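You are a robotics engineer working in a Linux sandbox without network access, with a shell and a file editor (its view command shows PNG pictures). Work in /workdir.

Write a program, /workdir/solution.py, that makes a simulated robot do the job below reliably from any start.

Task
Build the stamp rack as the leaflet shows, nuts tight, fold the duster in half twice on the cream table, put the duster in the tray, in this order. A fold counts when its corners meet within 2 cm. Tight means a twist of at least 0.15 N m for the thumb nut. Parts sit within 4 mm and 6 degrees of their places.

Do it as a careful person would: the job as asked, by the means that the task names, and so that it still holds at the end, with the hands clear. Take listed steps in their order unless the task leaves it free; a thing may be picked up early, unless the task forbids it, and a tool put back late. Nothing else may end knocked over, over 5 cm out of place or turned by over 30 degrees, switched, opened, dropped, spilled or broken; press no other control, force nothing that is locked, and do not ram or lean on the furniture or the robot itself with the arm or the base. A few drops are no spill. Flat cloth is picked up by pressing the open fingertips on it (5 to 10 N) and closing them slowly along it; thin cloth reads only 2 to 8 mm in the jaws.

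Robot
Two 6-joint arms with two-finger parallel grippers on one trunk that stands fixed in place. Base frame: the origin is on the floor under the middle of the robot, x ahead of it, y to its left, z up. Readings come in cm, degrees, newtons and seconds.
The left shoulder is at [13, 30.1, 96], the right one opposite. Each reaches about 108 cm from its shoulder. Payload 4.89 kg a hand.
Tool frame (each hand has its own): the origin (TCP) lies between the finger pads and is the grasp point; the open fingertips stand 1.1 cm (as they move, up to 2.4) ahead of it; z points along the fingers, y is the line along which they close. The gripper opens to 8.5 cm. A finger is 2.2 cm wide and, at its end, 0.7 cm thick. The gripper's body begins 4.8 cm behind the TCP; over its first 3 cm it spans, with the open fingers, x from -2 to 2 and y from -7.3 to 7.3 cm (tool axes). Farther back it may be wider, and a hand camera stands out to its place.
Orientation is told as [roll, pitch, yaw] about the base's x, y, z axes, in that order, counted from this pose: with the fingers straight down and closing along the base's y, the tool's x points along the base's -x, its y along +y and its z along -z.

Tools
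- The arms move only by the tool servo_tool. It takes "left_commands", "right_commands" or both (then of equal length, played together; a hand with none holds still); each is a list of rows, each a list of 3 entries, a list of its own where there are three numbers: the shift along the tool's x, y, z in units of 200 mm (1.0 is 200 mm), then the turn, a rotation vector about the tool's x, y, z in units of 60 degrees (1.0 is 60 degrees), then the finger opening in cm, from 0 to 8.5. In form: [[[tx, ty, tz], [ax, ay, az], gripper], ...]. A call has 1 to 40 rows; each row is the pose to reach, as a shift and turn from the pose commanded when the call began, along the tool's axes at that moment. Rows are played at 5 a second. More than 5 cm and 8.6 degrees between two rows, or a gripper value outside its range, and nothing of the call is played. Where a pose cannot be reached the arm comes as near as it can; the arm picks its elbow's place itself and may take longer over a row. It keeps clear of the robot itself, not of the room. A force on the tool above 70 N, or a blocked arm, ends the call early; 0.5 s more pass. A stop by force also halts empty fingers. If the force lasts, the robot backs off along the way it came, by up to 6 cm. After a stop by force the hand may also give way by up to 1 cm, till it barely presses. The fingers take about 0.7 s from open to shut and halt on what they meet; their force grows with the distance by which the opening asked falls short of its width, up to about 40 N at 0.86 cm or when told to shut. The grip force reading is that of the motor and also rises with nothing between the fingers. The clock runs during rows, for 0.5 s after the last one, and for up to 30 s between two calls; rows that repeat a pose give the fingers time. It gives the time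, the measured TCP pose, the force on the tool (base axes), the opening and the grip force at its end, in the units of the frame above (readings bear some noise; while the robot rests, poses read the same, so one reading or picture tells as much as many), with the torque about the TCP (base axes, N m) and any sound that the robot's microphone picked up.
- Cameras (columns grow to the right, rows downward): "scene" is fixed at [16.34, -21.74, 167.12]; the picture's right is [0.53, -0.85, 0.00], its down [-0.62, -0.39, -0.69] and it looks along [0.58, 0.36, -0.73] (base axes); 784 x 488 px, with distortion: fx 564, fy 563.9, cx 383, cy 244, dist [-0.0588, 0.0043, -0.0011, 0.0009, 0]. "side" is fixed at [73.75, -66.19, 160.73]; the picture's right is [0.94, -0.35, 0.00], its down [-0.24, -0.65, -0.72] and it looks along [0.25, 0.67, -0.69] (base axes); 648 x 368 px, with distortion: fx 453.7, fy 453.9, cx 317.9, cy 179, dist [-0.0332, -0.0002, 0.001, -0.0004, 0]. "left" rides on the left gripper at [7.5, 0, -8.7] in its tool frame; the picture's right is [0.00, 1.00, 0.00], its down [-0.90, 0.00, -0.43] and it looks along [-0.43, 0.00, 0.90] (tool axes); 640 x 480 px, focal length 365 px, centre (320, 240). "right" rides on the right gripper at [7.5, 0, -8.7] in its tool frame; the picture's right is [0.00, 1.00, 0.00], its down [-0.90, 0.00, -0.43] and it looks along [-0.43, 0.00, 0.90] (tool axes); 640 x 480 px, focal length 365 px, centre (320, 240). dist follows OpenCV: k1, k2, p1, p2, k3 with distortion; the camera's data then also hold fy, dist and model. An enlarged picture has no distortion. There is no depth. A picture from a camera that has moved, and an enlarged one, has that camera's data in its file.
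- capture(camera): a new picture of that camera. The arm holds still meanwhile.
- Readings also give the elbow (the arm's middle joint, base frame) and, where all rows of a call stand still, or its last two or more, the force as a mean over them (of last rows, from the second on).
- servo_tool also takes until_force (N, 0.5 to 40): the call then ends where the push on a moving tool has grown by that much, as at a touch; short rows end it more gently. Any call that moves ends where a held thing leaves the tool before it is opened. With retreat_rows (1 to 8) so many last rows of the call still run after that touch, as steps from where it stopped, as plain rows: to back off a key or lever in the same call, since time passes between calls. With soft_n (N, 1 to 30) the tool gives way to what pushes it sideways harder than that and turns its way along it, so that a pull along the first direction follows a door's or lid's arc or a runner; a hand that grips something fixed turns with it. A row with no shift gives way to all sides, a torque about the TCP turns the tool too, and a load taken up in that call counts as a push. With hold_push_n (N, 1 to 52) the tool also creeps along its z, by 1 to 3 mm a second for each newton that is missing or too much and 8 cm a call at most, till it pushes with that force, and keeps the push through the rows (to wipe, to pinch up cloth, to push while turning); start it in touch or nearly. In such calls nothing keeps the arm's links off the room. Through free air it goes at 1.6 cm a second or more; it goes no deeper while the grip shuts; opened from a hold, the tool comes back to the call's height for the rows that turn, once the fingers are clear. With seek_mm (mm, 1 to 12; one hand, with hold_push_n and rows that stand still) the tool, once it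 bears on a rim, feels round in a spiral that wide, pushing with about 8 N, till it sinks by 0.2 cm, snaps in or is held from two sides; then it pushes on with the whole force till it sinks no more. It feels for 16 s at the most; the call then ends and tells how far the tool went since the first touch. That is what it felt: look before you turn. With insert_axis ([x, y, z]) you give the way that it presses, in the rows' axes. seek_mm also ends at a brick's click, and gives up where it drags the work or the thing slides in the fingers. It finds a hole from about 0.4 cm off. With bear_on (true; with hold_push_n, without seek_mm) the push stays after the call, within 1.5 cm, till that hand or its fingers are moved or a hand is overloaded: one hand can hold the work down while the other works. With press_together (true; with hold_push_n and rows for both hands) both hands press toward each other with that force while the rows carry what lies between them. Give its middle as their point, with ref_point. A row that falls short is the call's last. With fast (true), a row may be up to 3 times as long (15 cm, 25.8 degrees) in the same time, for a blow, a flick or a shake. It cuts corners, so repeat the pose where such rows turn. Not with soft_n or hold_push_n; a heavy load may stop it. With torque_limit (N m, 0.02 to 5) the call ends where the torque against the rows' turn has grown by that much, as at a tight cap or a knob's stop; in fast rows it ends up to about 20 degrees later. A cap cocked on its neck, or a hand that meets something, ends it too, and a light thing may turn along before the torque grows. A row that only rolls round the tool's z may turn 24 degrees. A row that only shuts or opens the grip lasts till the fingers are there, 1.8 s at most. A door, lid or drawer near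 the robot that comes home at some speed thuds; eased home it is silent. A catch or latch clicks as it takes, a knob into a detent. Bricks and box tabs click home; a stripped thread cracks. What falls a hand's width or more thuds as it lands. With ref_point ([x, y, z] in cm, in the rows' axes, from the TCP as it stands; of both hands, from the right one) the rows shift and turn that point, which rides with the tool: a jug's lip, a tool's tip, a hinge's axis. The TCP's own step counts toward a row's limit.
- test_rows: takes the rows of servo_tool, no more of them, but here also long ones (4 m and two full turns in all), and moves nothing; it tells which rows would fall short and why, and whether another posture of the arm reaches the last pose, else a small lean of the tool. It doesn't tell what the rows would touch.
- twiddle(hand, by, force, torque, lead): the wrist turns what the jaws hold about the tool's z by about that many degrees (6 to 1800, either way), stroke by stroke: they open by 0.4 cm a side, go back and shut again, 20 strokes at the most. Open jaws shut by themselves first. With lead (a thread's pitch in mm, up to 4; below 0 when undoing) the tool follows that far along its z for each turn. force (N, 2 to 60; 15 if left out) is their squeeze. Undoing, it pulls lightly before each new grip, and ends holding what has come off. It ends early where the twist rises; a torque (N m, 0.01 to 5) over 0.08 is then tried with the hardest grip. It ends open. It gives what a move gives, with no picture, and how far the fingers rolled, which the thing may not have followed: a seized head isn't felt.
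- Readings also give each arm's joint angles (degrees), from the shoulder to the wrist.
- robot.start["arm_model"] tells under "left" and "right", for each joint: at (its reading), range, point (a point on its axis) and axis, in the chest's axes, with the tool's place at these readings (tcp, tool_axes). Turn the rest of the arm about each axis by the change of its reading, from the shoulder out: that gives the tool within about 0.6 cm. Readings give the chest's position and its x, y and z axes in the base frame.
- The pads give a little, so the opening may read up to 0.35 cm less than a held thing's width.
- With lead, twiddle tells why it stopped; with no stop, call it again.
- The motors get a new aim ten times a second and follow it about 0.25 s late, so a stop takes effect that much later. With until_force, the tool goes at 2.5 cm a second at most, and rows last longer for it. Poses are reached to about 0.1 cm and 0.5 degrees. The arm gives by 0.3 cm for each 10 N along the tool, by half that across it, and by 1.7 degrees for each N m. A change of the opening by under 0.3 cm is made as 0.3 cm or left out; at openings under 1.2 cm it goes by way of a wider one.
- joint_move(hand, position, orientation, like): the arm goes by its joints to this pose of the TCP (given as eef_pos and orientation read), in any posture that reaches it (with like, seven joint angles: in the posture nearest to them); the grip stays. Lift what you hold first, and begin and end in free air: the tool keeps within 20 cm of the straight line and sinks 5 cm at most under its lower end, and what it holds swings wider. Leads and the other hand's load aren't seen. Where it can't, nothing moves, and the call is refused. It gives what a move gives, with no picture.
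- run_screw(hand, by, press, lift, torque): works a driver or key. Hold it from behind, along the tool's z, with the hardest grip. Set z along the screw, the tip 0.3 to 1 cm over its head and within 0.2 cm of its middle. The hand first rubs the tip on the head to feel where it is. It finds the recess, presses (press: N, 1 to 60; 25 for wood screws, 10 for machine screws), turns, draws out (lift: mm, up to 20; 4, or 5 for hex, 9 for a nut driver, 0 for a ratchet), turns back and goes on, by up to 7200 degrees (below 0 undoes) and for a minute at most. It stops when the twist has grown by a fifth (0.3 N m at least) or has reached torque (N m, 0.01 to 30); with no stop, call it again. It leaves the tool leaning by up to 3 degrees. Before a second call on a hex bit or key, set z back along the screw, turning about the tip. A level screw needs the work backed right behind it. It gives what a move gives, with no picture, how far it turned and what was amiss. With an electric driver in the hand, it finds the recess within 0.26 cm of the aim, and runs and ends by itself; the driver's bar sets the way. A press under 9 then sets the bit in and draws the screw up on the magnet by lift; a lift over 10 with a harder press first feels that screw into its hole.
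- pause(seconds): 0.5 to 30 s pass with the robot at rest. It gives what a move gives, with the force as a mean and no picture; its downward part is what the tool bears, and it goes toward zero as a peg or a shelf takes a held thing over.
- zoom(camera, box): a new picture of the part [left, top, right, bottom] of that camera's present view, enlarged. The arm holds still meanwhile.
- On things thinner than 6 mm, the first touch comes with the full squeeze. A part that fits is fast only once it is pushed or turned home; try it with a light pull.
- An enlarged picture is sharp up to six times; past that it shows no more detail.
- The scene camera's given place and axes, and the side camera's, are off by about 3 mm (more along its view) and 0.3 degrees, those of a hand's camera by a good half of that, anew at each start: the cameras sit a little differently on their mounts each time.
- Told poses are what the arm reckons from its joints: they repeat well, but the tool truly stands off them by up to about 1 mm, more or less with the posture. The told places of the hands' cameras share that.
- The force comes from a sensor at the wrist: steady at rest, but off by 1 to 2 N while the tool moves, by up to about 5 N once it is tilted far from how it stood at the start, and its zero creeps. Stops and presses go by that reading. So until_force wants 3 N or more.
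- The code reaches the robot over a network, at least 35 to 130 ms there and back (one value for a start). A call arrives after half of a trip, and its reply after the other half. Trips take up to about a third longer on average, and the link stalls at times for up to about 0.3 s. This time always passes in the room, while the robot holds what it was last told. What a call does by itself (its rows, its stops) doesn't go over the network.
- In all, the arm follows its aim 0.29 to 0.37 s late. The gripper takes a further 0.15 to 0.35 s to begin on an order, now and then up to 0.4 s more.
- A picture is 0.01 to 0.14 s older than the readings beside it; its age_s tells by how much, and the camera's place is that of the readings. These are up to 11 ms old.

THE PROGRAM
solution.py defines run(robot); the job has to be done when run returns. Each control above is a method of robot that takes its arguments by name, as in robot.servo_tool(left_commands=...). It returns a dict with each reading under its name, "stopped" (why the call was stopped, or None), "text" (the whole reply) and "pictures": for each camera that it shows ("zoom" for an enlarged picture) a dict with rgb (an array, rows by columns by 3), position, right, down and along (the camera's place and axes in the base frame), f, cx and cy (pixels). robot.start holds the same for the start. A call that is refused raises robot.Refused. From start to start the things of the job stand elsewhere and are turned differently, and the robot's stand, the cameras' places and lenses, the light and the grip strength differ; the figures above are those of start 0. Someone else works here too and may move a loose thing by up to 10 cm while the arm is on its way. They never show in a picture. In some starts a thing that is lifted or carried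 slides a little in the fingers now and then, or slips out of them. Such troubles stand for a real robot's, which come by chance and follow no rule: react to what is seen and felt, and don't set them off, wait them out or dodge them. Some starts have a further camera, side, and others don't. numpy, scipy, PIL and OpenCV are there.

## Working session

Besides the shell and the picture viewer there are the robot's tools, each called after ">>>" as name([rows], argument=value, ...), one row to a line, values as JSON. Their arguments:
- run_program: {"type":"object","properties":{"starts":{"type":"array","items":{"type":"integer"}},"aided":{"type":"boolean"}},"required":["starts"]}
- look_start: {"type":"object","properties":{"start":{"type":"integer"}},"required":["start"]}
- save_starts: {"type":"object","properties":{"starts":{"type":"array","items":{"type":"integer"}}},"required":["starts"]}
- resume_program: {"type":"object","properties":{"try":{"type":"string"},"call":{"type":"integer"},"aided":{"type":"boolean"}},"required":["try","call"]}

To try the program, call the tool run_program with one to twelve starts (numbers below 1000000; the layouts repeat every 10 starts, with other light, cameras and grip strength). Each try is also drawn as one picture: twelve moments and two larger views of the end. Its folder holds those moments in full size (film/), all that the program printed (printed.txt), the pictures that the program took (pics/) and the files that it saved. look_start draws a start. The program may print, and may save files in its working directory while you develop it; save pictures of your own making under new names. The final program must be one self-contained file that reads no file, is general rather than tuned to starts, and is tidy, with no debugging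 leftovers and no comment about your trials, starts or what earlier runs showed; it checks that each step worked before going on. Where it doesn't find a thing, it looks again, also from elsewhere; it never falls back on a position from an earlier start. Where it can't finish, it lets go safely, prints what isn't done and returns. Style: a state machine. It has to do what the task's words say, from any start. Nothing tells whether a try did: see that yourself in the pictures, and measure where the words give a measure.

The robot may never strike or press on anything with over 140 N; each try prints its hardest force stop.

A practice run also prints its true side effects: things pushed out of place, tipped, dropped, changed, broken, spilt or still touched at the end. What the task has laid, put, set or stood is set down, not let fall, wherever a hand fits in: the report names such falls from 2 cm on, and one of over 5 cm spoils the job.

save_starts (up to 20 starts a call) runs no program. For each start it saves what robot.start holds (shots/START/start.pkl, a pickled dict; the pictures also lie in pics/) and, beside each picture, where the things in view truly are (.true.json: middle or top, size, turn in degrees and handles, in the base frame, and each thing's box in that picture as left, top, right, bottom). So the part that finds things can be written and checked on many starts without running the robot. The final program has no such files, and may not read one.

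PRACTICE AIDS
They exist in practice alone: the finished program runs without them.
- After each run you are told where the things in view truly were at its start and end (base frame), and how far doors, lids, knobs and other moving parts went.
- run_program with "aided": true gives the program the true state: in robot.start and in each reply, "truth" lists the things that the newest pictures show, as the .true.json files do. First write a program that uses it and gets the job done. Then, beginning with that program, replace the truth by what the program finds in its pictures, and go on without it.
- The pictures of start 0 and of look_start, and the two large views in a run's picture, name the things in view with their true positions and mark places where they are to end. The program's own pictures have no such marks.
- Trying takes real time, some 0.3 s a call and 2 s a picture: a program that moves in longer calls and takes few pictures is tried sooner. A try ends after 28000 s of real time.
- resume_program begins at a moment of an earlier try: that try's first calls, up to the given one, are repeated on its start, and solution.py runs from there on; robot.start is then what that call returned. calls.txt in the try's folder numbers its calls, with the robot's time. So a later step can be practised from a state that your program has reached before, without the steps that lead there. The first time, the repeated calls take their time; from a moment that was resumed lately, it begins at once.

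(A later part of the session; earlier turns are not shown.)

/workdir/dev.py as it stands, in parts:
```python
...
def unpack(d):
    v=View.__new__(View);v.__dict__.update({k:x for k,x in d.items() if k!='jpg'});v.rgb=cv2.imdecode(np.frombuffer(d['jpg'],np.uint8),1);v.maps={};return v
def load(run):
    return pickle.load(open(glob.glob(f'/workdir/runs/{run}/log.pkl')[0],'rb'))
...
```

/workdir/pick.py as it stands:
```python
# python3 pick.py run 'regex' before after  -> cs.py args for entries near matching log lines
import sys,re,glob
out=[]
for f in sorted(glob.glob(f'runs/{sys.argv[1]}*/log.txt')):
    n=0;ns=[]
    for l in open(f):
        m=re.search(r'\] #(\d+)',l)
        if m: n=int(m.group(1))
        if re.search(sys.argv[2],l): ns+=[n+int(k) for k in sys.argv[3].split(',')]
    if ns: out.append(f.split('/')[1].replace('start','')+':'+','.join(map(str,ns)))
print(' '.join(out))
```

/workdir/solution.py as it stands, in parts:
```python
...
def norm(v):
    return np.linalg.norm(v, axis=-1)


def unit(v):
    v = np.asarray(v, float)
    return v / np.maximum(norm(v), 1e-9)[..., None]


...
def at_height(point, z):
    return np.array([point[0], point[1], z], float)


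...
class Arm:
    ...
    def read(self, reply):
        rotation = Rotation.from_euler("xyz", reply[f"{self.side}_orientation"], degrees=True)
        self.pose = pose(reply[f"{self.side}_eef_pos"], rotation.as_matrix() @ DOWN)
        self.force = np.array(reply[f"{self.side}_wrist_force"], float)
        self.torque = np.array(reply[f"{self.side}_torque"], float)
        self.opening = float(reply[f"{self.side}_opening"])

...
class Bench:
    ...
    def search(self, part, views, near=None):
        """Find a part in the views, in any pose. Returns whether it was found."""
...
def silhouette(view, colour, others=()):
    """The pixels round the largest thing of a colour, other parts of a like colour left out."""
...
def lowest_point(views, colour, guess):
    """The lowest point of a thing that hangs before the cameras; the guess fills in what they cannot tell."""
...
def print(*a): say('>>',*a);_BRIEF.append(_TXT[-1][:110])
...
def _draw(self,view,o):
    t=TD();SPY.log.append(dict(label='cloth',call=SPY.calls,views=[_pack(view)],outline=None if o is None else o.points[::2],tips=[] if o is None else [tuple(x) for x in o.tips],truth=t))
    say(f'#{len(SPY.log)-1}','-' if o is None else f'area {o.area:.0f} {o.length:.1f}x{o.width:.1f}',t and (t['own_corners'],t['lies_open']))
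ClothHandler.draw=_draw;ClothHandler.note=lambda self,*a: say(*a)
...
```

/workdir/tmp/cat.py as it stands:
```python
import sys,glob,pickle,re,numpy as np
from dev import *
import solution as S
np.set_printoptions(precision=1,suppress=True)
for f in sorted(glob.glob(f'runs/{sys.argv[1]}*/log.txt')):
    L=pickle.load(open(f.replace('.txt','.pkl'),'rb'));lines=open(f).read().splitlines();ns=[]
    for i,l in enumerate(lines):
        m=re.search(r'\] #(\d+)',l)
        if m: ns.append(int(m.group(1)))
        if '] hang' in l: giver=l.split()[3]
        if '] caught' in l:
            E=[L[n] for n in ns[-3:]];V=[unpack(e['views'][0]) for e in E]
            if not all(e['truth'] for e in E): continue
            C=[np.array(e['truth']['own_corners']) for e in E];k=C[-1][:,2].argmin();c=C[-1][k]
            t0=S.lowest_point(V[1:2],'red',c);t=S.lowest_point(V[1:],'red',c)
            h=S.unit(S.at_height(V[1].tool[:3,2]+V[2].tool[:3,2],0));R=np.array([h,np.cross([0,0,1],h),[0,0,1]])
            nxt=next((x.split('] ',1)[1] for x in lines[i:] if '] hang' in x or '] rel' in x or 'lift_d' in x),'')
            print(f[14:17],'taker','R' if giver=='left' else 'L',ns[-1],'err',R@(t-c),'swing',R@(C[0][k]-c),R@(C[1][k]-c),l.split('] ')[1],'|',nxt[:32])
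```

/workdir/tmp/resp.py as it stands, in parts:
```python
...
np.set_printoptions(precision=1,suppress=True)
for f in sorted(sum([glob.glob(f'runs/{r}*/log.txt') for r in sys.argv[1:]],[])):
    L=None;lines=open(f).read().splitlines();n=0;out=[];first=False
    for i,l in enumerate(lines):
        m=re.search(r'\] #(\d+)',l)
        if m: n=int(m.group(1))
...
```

```bash
cd /workdir && export PYTHONPATH=$PYTHONPATH:/workdir; sed -n '17,32p;118,146p' runs/042_start145/log.txt | cut -c1-190; echo; tail -22 runs/042_start146/log.txt | cut -c1-230; echo; python3 tmp/cat.py 042_start14[67] | grep "0.00"; sed -n '17,30p' runs/042_start147/log.txt | cut -c1-170; sed -n '/== smooth/,$p' runs/042_start148/log.txt | grep -v carry | cut -c1-200
```

```text
[44 75s] carry left 0.53 [-0.6  0.2 -0.5] 
[44 75s] == catch_corner
[45 77s] carry left 0.53 [-1.2  2.1 -2.1] 
[46 77s] hang left [3, 17, 23, 31]
[46 77s] inhand [ 2.97  0.61 -1.62]
[48 81s] #3 - ([[79.4, 12.7, 108.8], [77.1, 11.2, 131.8], [81.2, 6.4, 114.0], [71.8, 5.0, 100.5]], 0.12)
[50 84s] #4 - ([[79.4, 12.7, 108.8], [77.1, 11.2, 131.8], [81.2, 6.3, 114.0], [71.8, 5.0, 100.5]], 0.12)
[52 86s] #5 - ([[79.5, 12.6, 108.8], [77.1, 11.2, 131.8], [81.2, 6.3, 114.0], [71.8, 4.9, 100.5]], 0.12)
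[53 88s] carry left 0.53 [-1.6  1.6 -2.5] 
[54 90s] caught 0.11 30.81
[55 92s] carry left 0.53 [-0.7  0.6 -1.1] right 0.11 [-1.5  0.7 -1.9] 
[57 96s] carry right 0.11 [-1.4  1.1 -2.1] 
[57 96s] == catch_corner
[58 99s] carry right 0.03 [-0.5 -0.3 -1.9] 
[58 99s] >> catch_corner: the duster is not in the fingers
[58 99s] == set_duster_down
[150 289s] == spread
[152 294s] #27 area 224 23.2x16.9 ([[65.3, 6.4, 74.1], [81.0, 35.5, 77.8], [63.4, 21.5, 74.1], [83.3, -4.4, 77.0]], 0.56)
[153 296s] carry left 0.17 [-0.1 -0.2  0.1] 
[154 297s] touch right [ 0.8 -0.5  1.3] [0.08 0.16 0.02] [ 0.07  0.01 -0.18] [ 0.5  -1.22  0.  ]
[155 302s] pinched right 0.17 [-0.7 -0.5  7. ] [68.34  7.1  76.51] 1
[156 304s] carry left 0.17 [ 0.1 -0.3  0. ] right 0.17 [ 0.4 -0.2  0.4] 
[157 306s] carry left 0.17 [-0.2 -0.3 -0.4] right 0.17 [0.7 0.1 0.1] 
[158 310s] taut 33.92 2.00 33.59
[159 311s] carry left 0.17 [ 0.3 -0.3 -0.3] right 0.17 [0.7 0.4 0.1] 
[159 311s] last 22.50 1.20
[160 315s] carry left 0.17 [-0.3 -1.7 -0.3] right 0.17 [0.7 1.5 0.2] 
[161 319s] carry left 0.17 [ 0.  -1.5  0.7] right 0.17 [-3.2  2.3 25. ] 
[162 319s] #28 - ([[81.3, -1.9, 76.6], [81.0, 32.2, 76.3], [59.5, 30.3, 74.1], [61.1, -3.0, 76.6]], 0.84)
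[163 319s] #29 - ([[81.4, -1.9, 76.6], [81.0, 32.2, 76.3], [59.5, 30.3, 74.1], [61.1, -3.0, 76.6]], 0.84)
[163 319s] rel [0.  0.4 2.3] [0.1 0.1 2.6]
[165 323s] #30 - ([[84.7, -2.5, 75.2], [83.8, 31.9, 74.3], [59.5, 30.8, 74.1], [61.5, -3.0, 76.6]], 0.97)
[166 323s] #31 - ([[84.7, -2.5, 75.2], [83.8, 31.9, 74.3], [59.5, 30.8, 74.1], [61.5, -3.0, 76.6]], 0.97)
[166 323s] rel [2.7 0.1 0.3] [ 3.4 -0.5  1.2]
[169 327s] carry 
[169 327s] >> spread: the hand stopped on its way (fell short)
[169 327s] == set_duster_down
[170 332s] == find_tray
[172 334s] tray [ 78.14 -15.21  76.  ] -6.00 0.99
[172 334s] #32 - ([[84.7, -2.5, 75.2], [83.8, 31.9, 74.3], [59.5, 30.8, 74.1], [61.5, -3.0, 76.6]], 0.97)
[172 334s] == inspect_duster
[174 338s] #33 area 715 35.7x20.9 ([[84.7, -2.5, 75.2], [83.8, 31.9, 74.3], [59.5, 30.8, 74.1], [61.5, -3.0, 76.6]], 0.97)
[176 340s] #34 area 842 35.5x24.5 ([[84.7, -2.5, 75.2], [83.8, 31.9, 74.3], [59.5, 30.8, 74.1], [61.5, -3.0, 76.6]], 0.97)
[176 340s] >> view 24 842 35.5x24.5 [23.2 24.3 34.  34.4 41.5 41.8]
[176 340s] == smooth

[253 489s] #62 - ([[71.2, 9.4, 100.9], [76.2, 15.0, 130.1], [77.3, 12.6, 121.3], [76.0, 16.2, 98.2]], 0.12)
[254 492s] carry right 0.16 [-0.6 -0.7  4.5] 
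[255 494s] caught 0.00 33.11
[256 495s] == catch_corner
[257 496s] carry right 0.16 [-0.4 -0.2  3.7] 
[258 496s] hang right [2, 10, 31, 33]
[258 496s] inhand [-1.53  1.58  0.92]
[261 503s] #63 - ([[74.2, 8.5, 101.0], [76.1, 15.1, 130.1], [77.3, 12.8, 121.4], [75.0, 15.2, 98.1]], 0.11)
[263 505s] #64 - ([[72.1, 9.0, 100.9], [76.2, 15.1, 130.1], [77.1, 12.5, 121.4], [75.7, 17.2, 98.1]], 0.13)
[265 507s] #65 - ([[71.2, 9.2, 100.9], [76.2, 15.1, 130.1], [77.2, 12.8, 121.3], [76.1, 16.8, 98.1]], 0.12)
[266 510s] carry right 0.16 [-0.1  0.1  4.2] 
[267 512s] caught 0.16 31.96
[268 516s] carry right 0.16 [-0.1 -0.4  0.1] left 0.2 [ 0.2 -0.9 -0.4] 
[269 522s] taut 39.57 2.80 39.10
[270 523s] carry right 0.16 [-0.7  0.  -0.6] left 0.2 [ 0.  -1.8 -0.4] 
[271 527s] !! left hand out of reach, approached as far as the arm can: row 10 (row 10: joint 3 at its end (1 is at the shoulder); short by 3.4 cm and 0.0 degrees)
[273 530s] carry right 0.16 [-0.2 -0.4  2.3] left 0.16 [-0.1 -0.9 -0.1] 
[273 530s] >> catch_corner: the hand stopped on its way (out of reach)
[273 530s] == set_duster_down
[275 535s] carry left 0.16 [ 0.  -0.6  0. ] 
[275 535s] >> LIMIT
[275 535s] >> END real 1504 pics 83

146 taker R 5 err [-26.4   4.1   0.8] swing [0.  0.1 0. ] [0.  0.1 0. ] caught 0.00 39.80 | hang left [5, 14, 29, 34]
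146 taker L 59 err [-3.4 -1.   1.1] swing [-0.1 -0.1  0. ] [-0.2 -0.   0. ] caught 0.00 31.73 | hang right [2, 11, 31, 32]
146 taker L 62 err [-7.6 -4.8  0.8] swing [-9.8  5.5  6.7] [-0.7  0.7  0. ] caught 0.00 33.11 | hang right [2, 10, 31, 33]
[31 60s] == catch_corner
[33 67s] carry left 0.27 [ 0.3 -0.9 -0.6] 
[34 67s] hang left [3, 12, 28, 34]
[34 67s] inhand [-2.29  0.68 -1.97]
[36 71s] #3 - ([[76.7, 17.9, 118.7], [73.0, 10.9, 97.9], [78.9, 21.8, 103.7], [75.7, 20.4, 131.9]], 0.15)
[38 73s] #4 - ([[76.7, 17.8, 118.7], [73.4, 10.8, 97.9], [78.5, 22.3, 103.7], [75.7, 20.4, 131.9]], 0.15)
[40 75s] #5 - ([[76.7, 17.7, 118.7], [73.3, 10.8, 97.9], [78.6, 22.1, 103.7], [75.7, 20.3, 131.9]], 0.15)
[41 78s] carry left 0.27 [-0.1 -0.8 -0.6] 
[42 80s] caught 0.03 33.78
[43 82s] == catch_corner
[44 84s] carry left 0.27 [ 0.  -1.1 -0.7] 
[45 84s] hang left [3, 12, 28, 34]
[45 84s] inhand [-2.3   0.63 -1.9 ]
[48 90s] #6 - ([[76.8, 15.6, 118.9], [73.4, 9.9, 97.7], [77.0, 15.4, 102.9], [75.7, 20.4, 132.0]], 0.15)
[99 170s] == smooth
[102 183s] pressed left [-1.5  2.7  6.8] [86.39 46.52 76.45] right [-0.9  1.7  9. ] [83.06 16.45 76.39]
[105 189s] #19 area 834 35.6x24.7 ([[86.7, 15.5, 74.1], [83.2, 46.4, 78.2], [64.2, 51.9, 74.1], [61.9, 16.3, 74.7]], 0.97)
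[105 189s] >> smoothed 24 834 35.6x24.7 [20.2 24.8 31.4 35.7 37.  42.8]
[105 189s] == fold_once
[107 194s] #20 area 322 24.3x23.4 ([[86.7, 15.5, 74.1], [83.2, 46.4, 78.2], [64.2, 51.9, 74.1], [61.9, 16.3, 74.7]], 0.97)
[108 194s] #21 area 360 25.1x23.2 ([[86.7, 15.5, 74.1], [83.2, 46.4, 78.2], [64.2, 51.9, 74.1], [61.9, 16.3, 74.7]], 0.97)
[110 197s] touch left [0.4 0.4 2.9] [ 0.   -0.06  0.02] [ 0.   -0.01  0.04] [-0.11 -0.09  0.  ] right [-0.6 -0.5  3.5] [ 0.   -0.03 -0.03] [ 0.05  0.02 -0.05] [ 0.01  0.1  -0.  ]
[111 207s] pinched left 0.32 [-0.2  0.5  8.7] [76.27 49.04 76.63] 0 right 0.36 [-0.8 -0.8  8.3] [74.64 18.14 76.55] 0
[114 215s] taut 32.75 1.20 32.55
[115 215s] last 8.60 1.20
[122 230s] #22 area 426 36.1x12.6 ([[58.5, 12.4, 74.2], [57.9, 48.2, 72.6], [56.8, 48.4, 73.4], [57.4, 12.8, 74.8]], 0.49)
[122 230s] >> strip 426 36.1x12.6 [ 1.3  1.4 35.5 35.6 35.8 36. ]
[122 230s] ends [-1.28 -1.69] [36.2]
[122 230s] == fold_twice
[125 237s] #23 - ([[58.5, 12.4, 74.2], [57.9, 48.2, 72.6], [56.8, 48.4, 73.4], [57.4, 12.8, 74.8]], 0.49)
[127 241s] clamped 30 0.53 [5.2 7.5 0.3]
[128 241s] #24 - ([[58.4, 12.7, 74.2], [58.4, 47.6, 73.8], [56.1, 47.6, 75.2], [57.2, 13.1, 74.8]], 0.49)
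[131 250s] #25 - ([[58.6, 12.4, 74.2], [59.3, 18.4, 78.4], [57.3, 19.6, 79.9], [57.5, 12.7, 74.8]], 0.26)
[133 252s] #26 - ([[57.6, 11.7, 74.1], [59.3, 13.6, 75.5], [57.3, 14.8, 77.0], [56.6, 12.3, 74.7]], 0.25)
[139 265s] #27 area 221 17.9x12.9 ([[57.6, 11.6, 74.2], [59.3, 12.8, 76.3], [58.0, 12.2, 74.6], [56.6, 12.2, 74.8]], 0.26)
[139 265s] >> packet 221 17.9x12.9 [0.8 1.3 1.4 2.2 3.  3.1]
[139 265s] == stow
[141 268s] tray [76.53 -5.2  76.  ] 21.00 0.99
[141 268s] #28 - ([[57.6, 11.6, 74.2], [59.3, 12.8, 76.3], [58.0, 12.2, 74.6], [56.6, 12.2, 74.8]], 0.26)
[144 275s] #29 - ([[57.6, 11.6, 74.2], [59.3, 12.8, 76.3], [58.0, 12.2, 74.6], [56.6, 12.2, 74.8]], 0.26)
[146 279s] clamped 0 0.55 [1.9 5.2 3.5]
[147 279s] #30 - ([[57.3, 11.6, 75.0], [56.9, 12.8, 75.7], [57.6, 12.2, 75.0], [56.4, 12.2, 75.7]], 0.26)
[150 286s] tray [76.11 -4.9  76.  ] 24.00 0.52
[150 286s] #31 - ([[83.4, 5.4, 100.1], [82.9, 6.6, 100.9], [83.4, 6.2, 100.0], [82.8, 5.9, 101.3]], 0.11)
[152 291s] #32 - ([[78.5, -12.6, 77.6], [77.7, -11.6, 78.3], [78.4, -11.8, 77.6], [77.5, -12.3, 78.6]], 0.26)
[156 298s] tray [76.74 -5.32 76.  ] 21.00 0.54
[156 298s] #33 - ([[76.6, -13.6, 74.5], [77.3, -12.2, 76.4], [77.5, -12.7, 74.9], [76.3, -13.5, 75.2]], 0.27)
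[156 298s] #34 area 221 17.9x13.3 ([[76.6, -13.6, 74.5], [77.3, -12.2, 76.4], [77.5, -12.7, 74.9], [76.3, -13.5, 75.2]], 0.27)
[156 298s] >> tray 221 17.9x13.3 [0.8 1.3 1.5 1.6 2.  2.5]
[156 298s] == stand_clear
[157 301s] >> The job is done.
[157 301s] >> END real 749 pics 54
```

```bash
cd /workdir && export PYTHONPATH=$PYTHONPATH:/workdir; python3 cs.py -4 042_148:12,14,19,22,23,27,29,32,34 042_147:5,8 $(python3 pick.py 042_start14[026] '>> packet' 0) $(python3 pick.py 042_start14[67] '>> tray' 0); python3 tmp/cat.py 042_start147 | head -5
```

```text
147 taker R 5 err [-0.1  0.   0.1] swing [-0.2  0.2  0. ] [ 0.1 -0.1  0. ] caught 0.03 33.78 | hang left [3, 12, 28, 34]
147 taker R 8 err [-0.2  0.1  0.3] swing [-1.3 -0.4  0.2] [-0.8  0.2  0. ] caught 0.03 33.93 | hang left [3, 12, 28, 34]
147 taker R 11 err [-0.6 -0.1  0.2] swing [-1.  -0.8  0.2] [-0.7 -0.2  0.1] caught 0.03 34.14 | hang left [3, 12, 28, 34]
147 taker R 14 err [-0.6 -0.1  0.2] swing [-1.6 -0.1  0.2] [-0.5 -0.2  0.1] caught 0.03 34.25 | hang left [3, 12, 28, 34]
147 taker R 17 err [-0.2  0.1  0.2] swing [-1.4  0.3  0.1] [0. 0. 0.] caught 0.16 34.17 | == lift_duster
```

View /workdir/tmp/a.png

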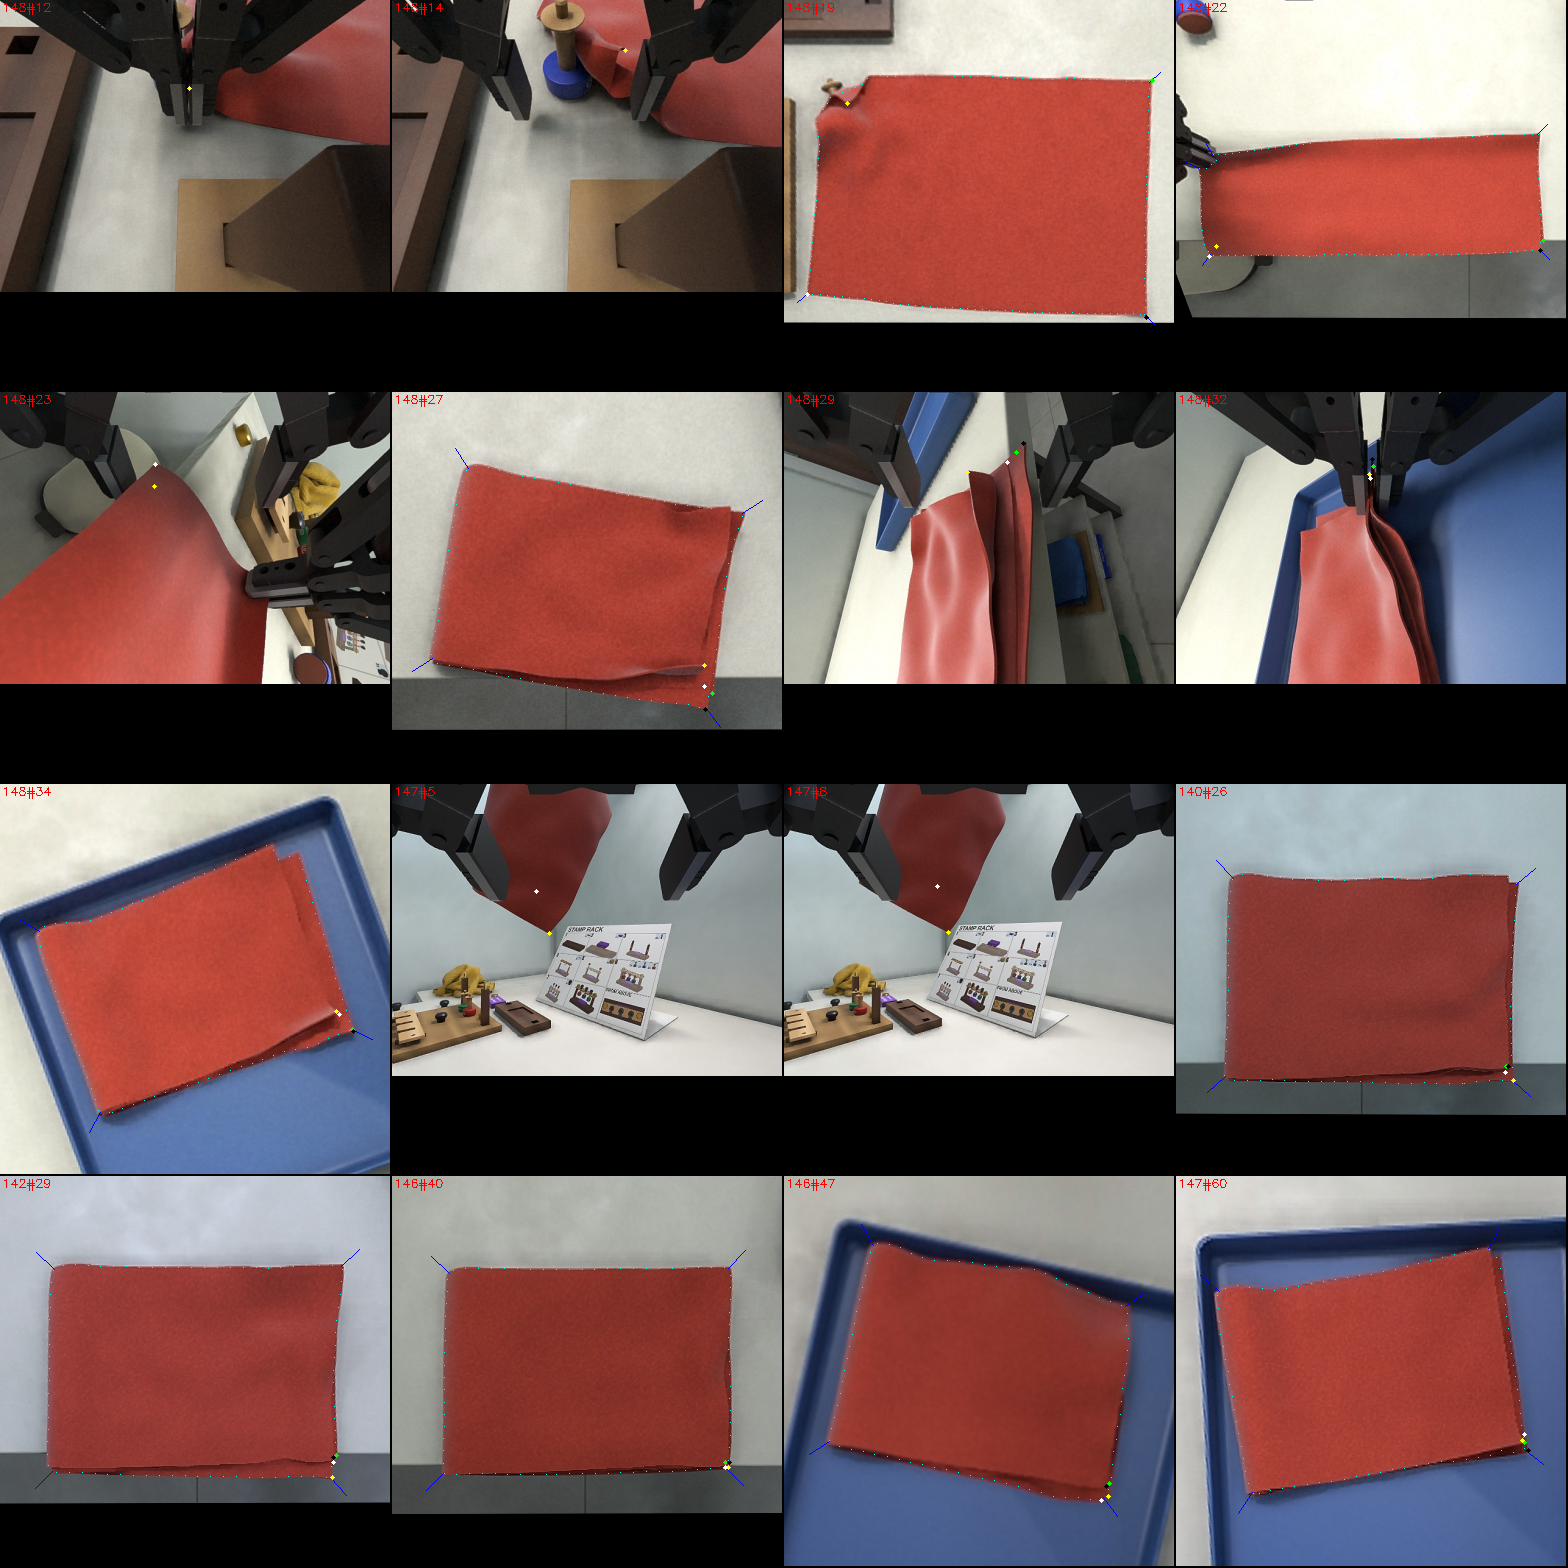

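```bash
cd /workdir && export PYTHONPATH=$PYTHONPATH:/workdir; for f in runs/03[89]_start*/log.txt runs/04*_start*/log.txt; do python3 - $f <<'E'
import sys,re,numpy as np
P=[[float(x) for x in re.findall(r'-?\d+\.\d*',l.split('] tray')[1])[:2]] for l in open(sys.argv[1]) if '] tray [' in l]
if len(P)>1:
    P=np.array(P);d=np.diff(P,axis=0);k=np.linalg.norm(d,axis=1)>1.5
    if k.any(): print(sys.argv[1],P[0],[(i,x.round(1).tolist()) for i,x in enumerate(d) if k[i]])
E
done; cat > tmp/cat2.py <<'E'
import sys,glob,pickle,re,numpy as np,itertools,cv2
from dev import *
import solution as S
from scipy.ndimage import maximum_filter1d,gaussian_filter1d
np.set_printoptions(precision=1,suppress=True)
def lowest(views,colour,top):
    bundles=[]
    for view in views:
        rays=gaussian_filter1d(unit(view.rays(S.silhouette(view,colour))),2,axis=0,mode='wrap')
        low=-rays[:,2]
        bundles.append(rays[(low==maximum_filter1d(low,31,mode='wrap'))&(low>low.max()-0.15)])
    found=[]
    for rays in itertools.product(*bundles):
        offs=[np.eye(3)-np.outer(r,r) for r in rays]
        W=np.diag([1e-3,1e-3,0])
        p=np.linalg.solve(W+sum(offs),W@top+sum(o@v.eye for o,v in zip(offs,views)))
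        miss=sum(norm(o@(p-v.eye)) for o,v in zip(offs,views))
        found.append((p[2]+K*miss+max(norm((p-top)[:2])-R0,0),p))
    return min(found,key=lambda e:e[0])[1]
D=[]
for f in sorted(sum([glob.glob(f'runs/{r}*/log.txt') for r in sys.argv[1:]],[])):
    L=pickle.load(open(f.replace('.txt','.pkl'),'rb'));lines=open(f).read().splitlines();ns=[]
    for i,l in enumerate(lines):
        m=re.search(r'\] #(\d+)',l)
        if m: ns.append(int(m.group(1)))
        if '] caught' in l:
            E=[L[n] for n in ns[-3:]]
            if all(e['truth'] for e in E): D.append((f[14:17],ns[-1],E))
pickle.dump(D,open('tmp/catches.pkl','wb'))
R0=10;bad=np.zeros(5)
for s,n,E in D:
    V=[unpack(e['views'][0]) for e in E];C=np.array(E[-1]['truth']['own_corners']);top=V[0].eye+24*unit(at_height(V[0].tool[:3,2],0))
    r=[S.lowest_point(V[1:],'red',top)]
    for K in (4,8): r+=[lowest(V[1:],'red',top),lowest(V,'red',top)]
    e=np.array([norm(C-p).min() for p in r]);bad+=e>1.5
    if e.max()>2.5: print(s,n,e,np.array([norm((p-top)[:2]) for p in r]))
print(len(D),bad)
E
python3 tmp/cat2.py 039 040 041 042
```

```text
runs/042_start145/log.txt [ 78.   -19.98] [(1, [-0.2, 5.1])]
110 11 [9.5 9.2 8.8 9.2 8.8] [6.4 6.1 5.8 6.1 5.8]
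110 14 [6.9 0.6 1.1 4.2 1.1] [5.2 7.1 7.4 6.5 7.4]
110 17 [3.1 3.4 3.3 3.4 3.3] [5.6 6.  5.8 6.  5.8]
110 28 [0.4 0.4 2.6 0.4 2.6] [6.8 6.8 7.1 6.8 7.1]
111 17 [5.  6.2 6.8 6.2 6.8] [4.6 7.7 8.2 7.7 8.2]
111 20 [9.7 9.6 9.8 9.6 9.8] [6.1 5.5 5.7 5.5 5.7]
111 26 [6.3 6.2 6.4 6.2 6.4] [2.5 2.5 2.6 2.5 2.6]
111 29 [3.1 1.7 2.  1.7 2. ] [9.8 7.7 8.8 7.7 8.8]
113 33 [10.2  9.8  9.8  9.8  9.8] [3.  2.7 2.7 2.7 2.7]
113 39 [10.  10.  10.1 10.  10.1] [3.9 3.7 4.2 3.7 4.2]
113 42 [3.2 0.5 1.5 0.5 1.5] [4.1 1.1 7.7 1.1 7.7]
115 5 [7.  7.6 7.5 7.6 7.5] [7.8 8.4 7.9 8.4 7.9]
115 11 [1.1 1.  2.7 1.  2.7] [5.1 5.1 3.4 5.1 3.4]
117 37 [0.7 0.6 2.7 0.6 2.7] [5.3 5.3 4.7 5.3 4.7]
117 42 [5.9 3.6 3.6 5.4 3.6] [2.3 7.4 6.9 5.4 6.9]
120 88 [7.2 7.4 6.6 7.4 6.6] [8.  8.2 7.2 8.2 7.2]
120 91 [2.  1.9 3.3 1.9 3.3] [4.2 4.2 4.4 4.2 4.4]
120 100 [0.7 0.7 2.9 0.7 2.9] [6.7 6.7 6.1 6.7 6.1]
120 146 [8.3 8.1 7.7 8.1 7.7] [1.5 2.3 2.  2.3 2. ]
121 102 [3.3 3.3 3.1 3.3 3.1] [4.3 4.2 6.  4.2 6. ]
121 133 [4.9 4.  4.1 4.  4.1] [4.9 2.8 2.8 2.8 2.8]
121 136 [3.9 3.9 4.1 3.9 4.1] [2.4 2.4 3.2 2.4 3.2]
121 185 [8.9 9.1 9.  9.1 9. ] [3.3 3.2 3.3 3.2 3.3]
121 191 [8.4 4.4 8.1 4.4 8.1] [9.7 6.3 8.6 6.3 8.6]
124 185 [ 8.6  7.1 11.4  7.1 11.4] [3.4 1.9 6.6 1.9 6.6]
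125 156 [0.6 0.5 3.9 0.5 3.9] [3.8 3.9 6.2 3.9 6.2]
125 177 [2.8 2.6 2.3 2.6 2.3] [1.  1.  1.7 1.  1.7]
126 148 [4.1 4.1 4.  4.1 4. ] [6.5 6.4 6.4 6.4 6.4]
127 118 [5.5 8.2 0.6 8.2 0.6] [1.  4.9 5.5 4.9 5.5]
129 105 [6.3 6.7 6.7 6.7 6.7] [6.5 6.8 6.8 6.8 6.8]
129 108 [1.8 9.4 1.9 9.4 1.9] [5.6 6.3 5.8 6.3 5.8]
129 111 [5.  5.2 7.2 5.2 7.2] [3.6 5.1 2.2 5.1 2.2]
130 8 [0.6 0.6 3.7 0.6 3.7] [8.4 8.4 5.4 8.4 5.4]
130 36 [0.2 0.2 3.1 0.2 3.1] [5.5 5.5 5.  5.5 5. ]
130 39 [0.3 0.3 2.8 0.3 2.8] [9.  9.  6.3 9.  6.3]
130 71 [3.4 3.2 3.2 3.2 3.2] [7.9 7.9 7.6 7.9 7.6]
132 5 [11.6  0.5  0.5  0.5  0.5] [13.4  4.4  4.3  4.4  4.3]
132 8 [1.1 1.1 3.  1.1 3. ] [6.7 6.7 5.7 6.7 5.7]
133 14 [0.4 0.4 3.1 0.4 3.1] [5.8 5.8 3.5 5.8 3.5]
133 35 [2.5 2.7 2.2 2.7 2.2] [5.5 5.4 5.3 5.4 5.3]
134 8 [0.1 0.1 3.2 0.1 3.2] [7.2 7.2 4.2 7.2 4.2]
137 8 [1.1 1.1 3.5 1.1 3.5] [8.1 8.1 5.5 8.1 5.5]
138 8 [1.2 1.2 2.9 1.2 2.9] [6.7 6.7 4.3 6.7 4.3]
138 22 [9.2 9.2 3.5 9.2 3.5] [5.7 5.5 4.9 5.5 4.9]
138 28 [0.9 6.6 4.1 6.6 4.1] [7.7 4.5 9.8 4.5 9.8]
138 31 [8.  7.9 8.  7.9 8. ] [5.6 5.5 5.6 5.5 5.6]
138 34 [2.4 2.9 2.6 2.9 2.6] [4.  4.6 1.4 4.6 1.4]
139 16 [0.2 0.2 2.7 0.2 2.7] [9.1 9.1 6.6 9.1 6.6]
139 53 [2.7 2.7 2.2 2.7 2.2] [7.6 7.8 7.1 7.8 7.1]
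140 8 [0.2 0.2 3.7 0.2 3.7] [8.1 8.1 4.5 8.1 4.5]
141 8 [0.8 0.8 2.9 0.8 2.9] [7.7 7.8 4.6 7.8 4.6]
142 8 [1.3 1.3 4.5 1.3 4.5] [5.8 5.8 2.6 5.8 2.6]
143 8 [0.2 0.2 4.7 0.2 4.7] [9.4 9.4 5.2 9.4 5.2]
144 8 [0.1 0.1 2.9 0.1 2.9] [5.2 5.2 3.  5.2 3. ]
144 17 [0.6 0.5 2.9 0.5 2.9] [6.7 6.7 5.6 6.7 5.6]
146 5 [21.9  9.2  5.8  9.2  5.8] [23.5  5.8  8.   5.8  8. ]
146 11 [0.2 0.2 3.5 0.2 3.5] [4.7 4.7 3.8 4.7 3.8]
146 20 [0.2 0.2 3.9 0.2 3.9] [8.6 8.6 5.  8.6 5. ]
146 56 [6.8 7.7 7.7 7.7 7.7] [2.5 2.  2.  2.  2. ]
146 59 [3.7 0.2 0.2 0.2 0.2] [5.7 6.7 6.7 6.7 6.7]
146 62 [5.9 6.  4.9 6.  4.1] [ 9.8 10.1  9.  10.1  8.5]
146 65 [2.1 8.3 5.  8.3 5. ] [ 4.9 10.6  7.  10.6  7. ]
147 27 [0.2 0.2 3.  0.2 3. ] [4.4 4.3 1.6 4.3 1.6]
147 35 [0.3 0.3 4.1 0.3 4.1] [6.7 6.7 2.6 6.7 2.6]
148 8 [0.4 0.3 2.6 0.3 2.6] [2.9 2.9 1.4 2.9 1.4]
149 8 [0.4 0.3 5.4 0.3 5.4] [6.6 6.6 1.9 6.6 1.9]
230 [53. 50. 96. 52. 96.]
```

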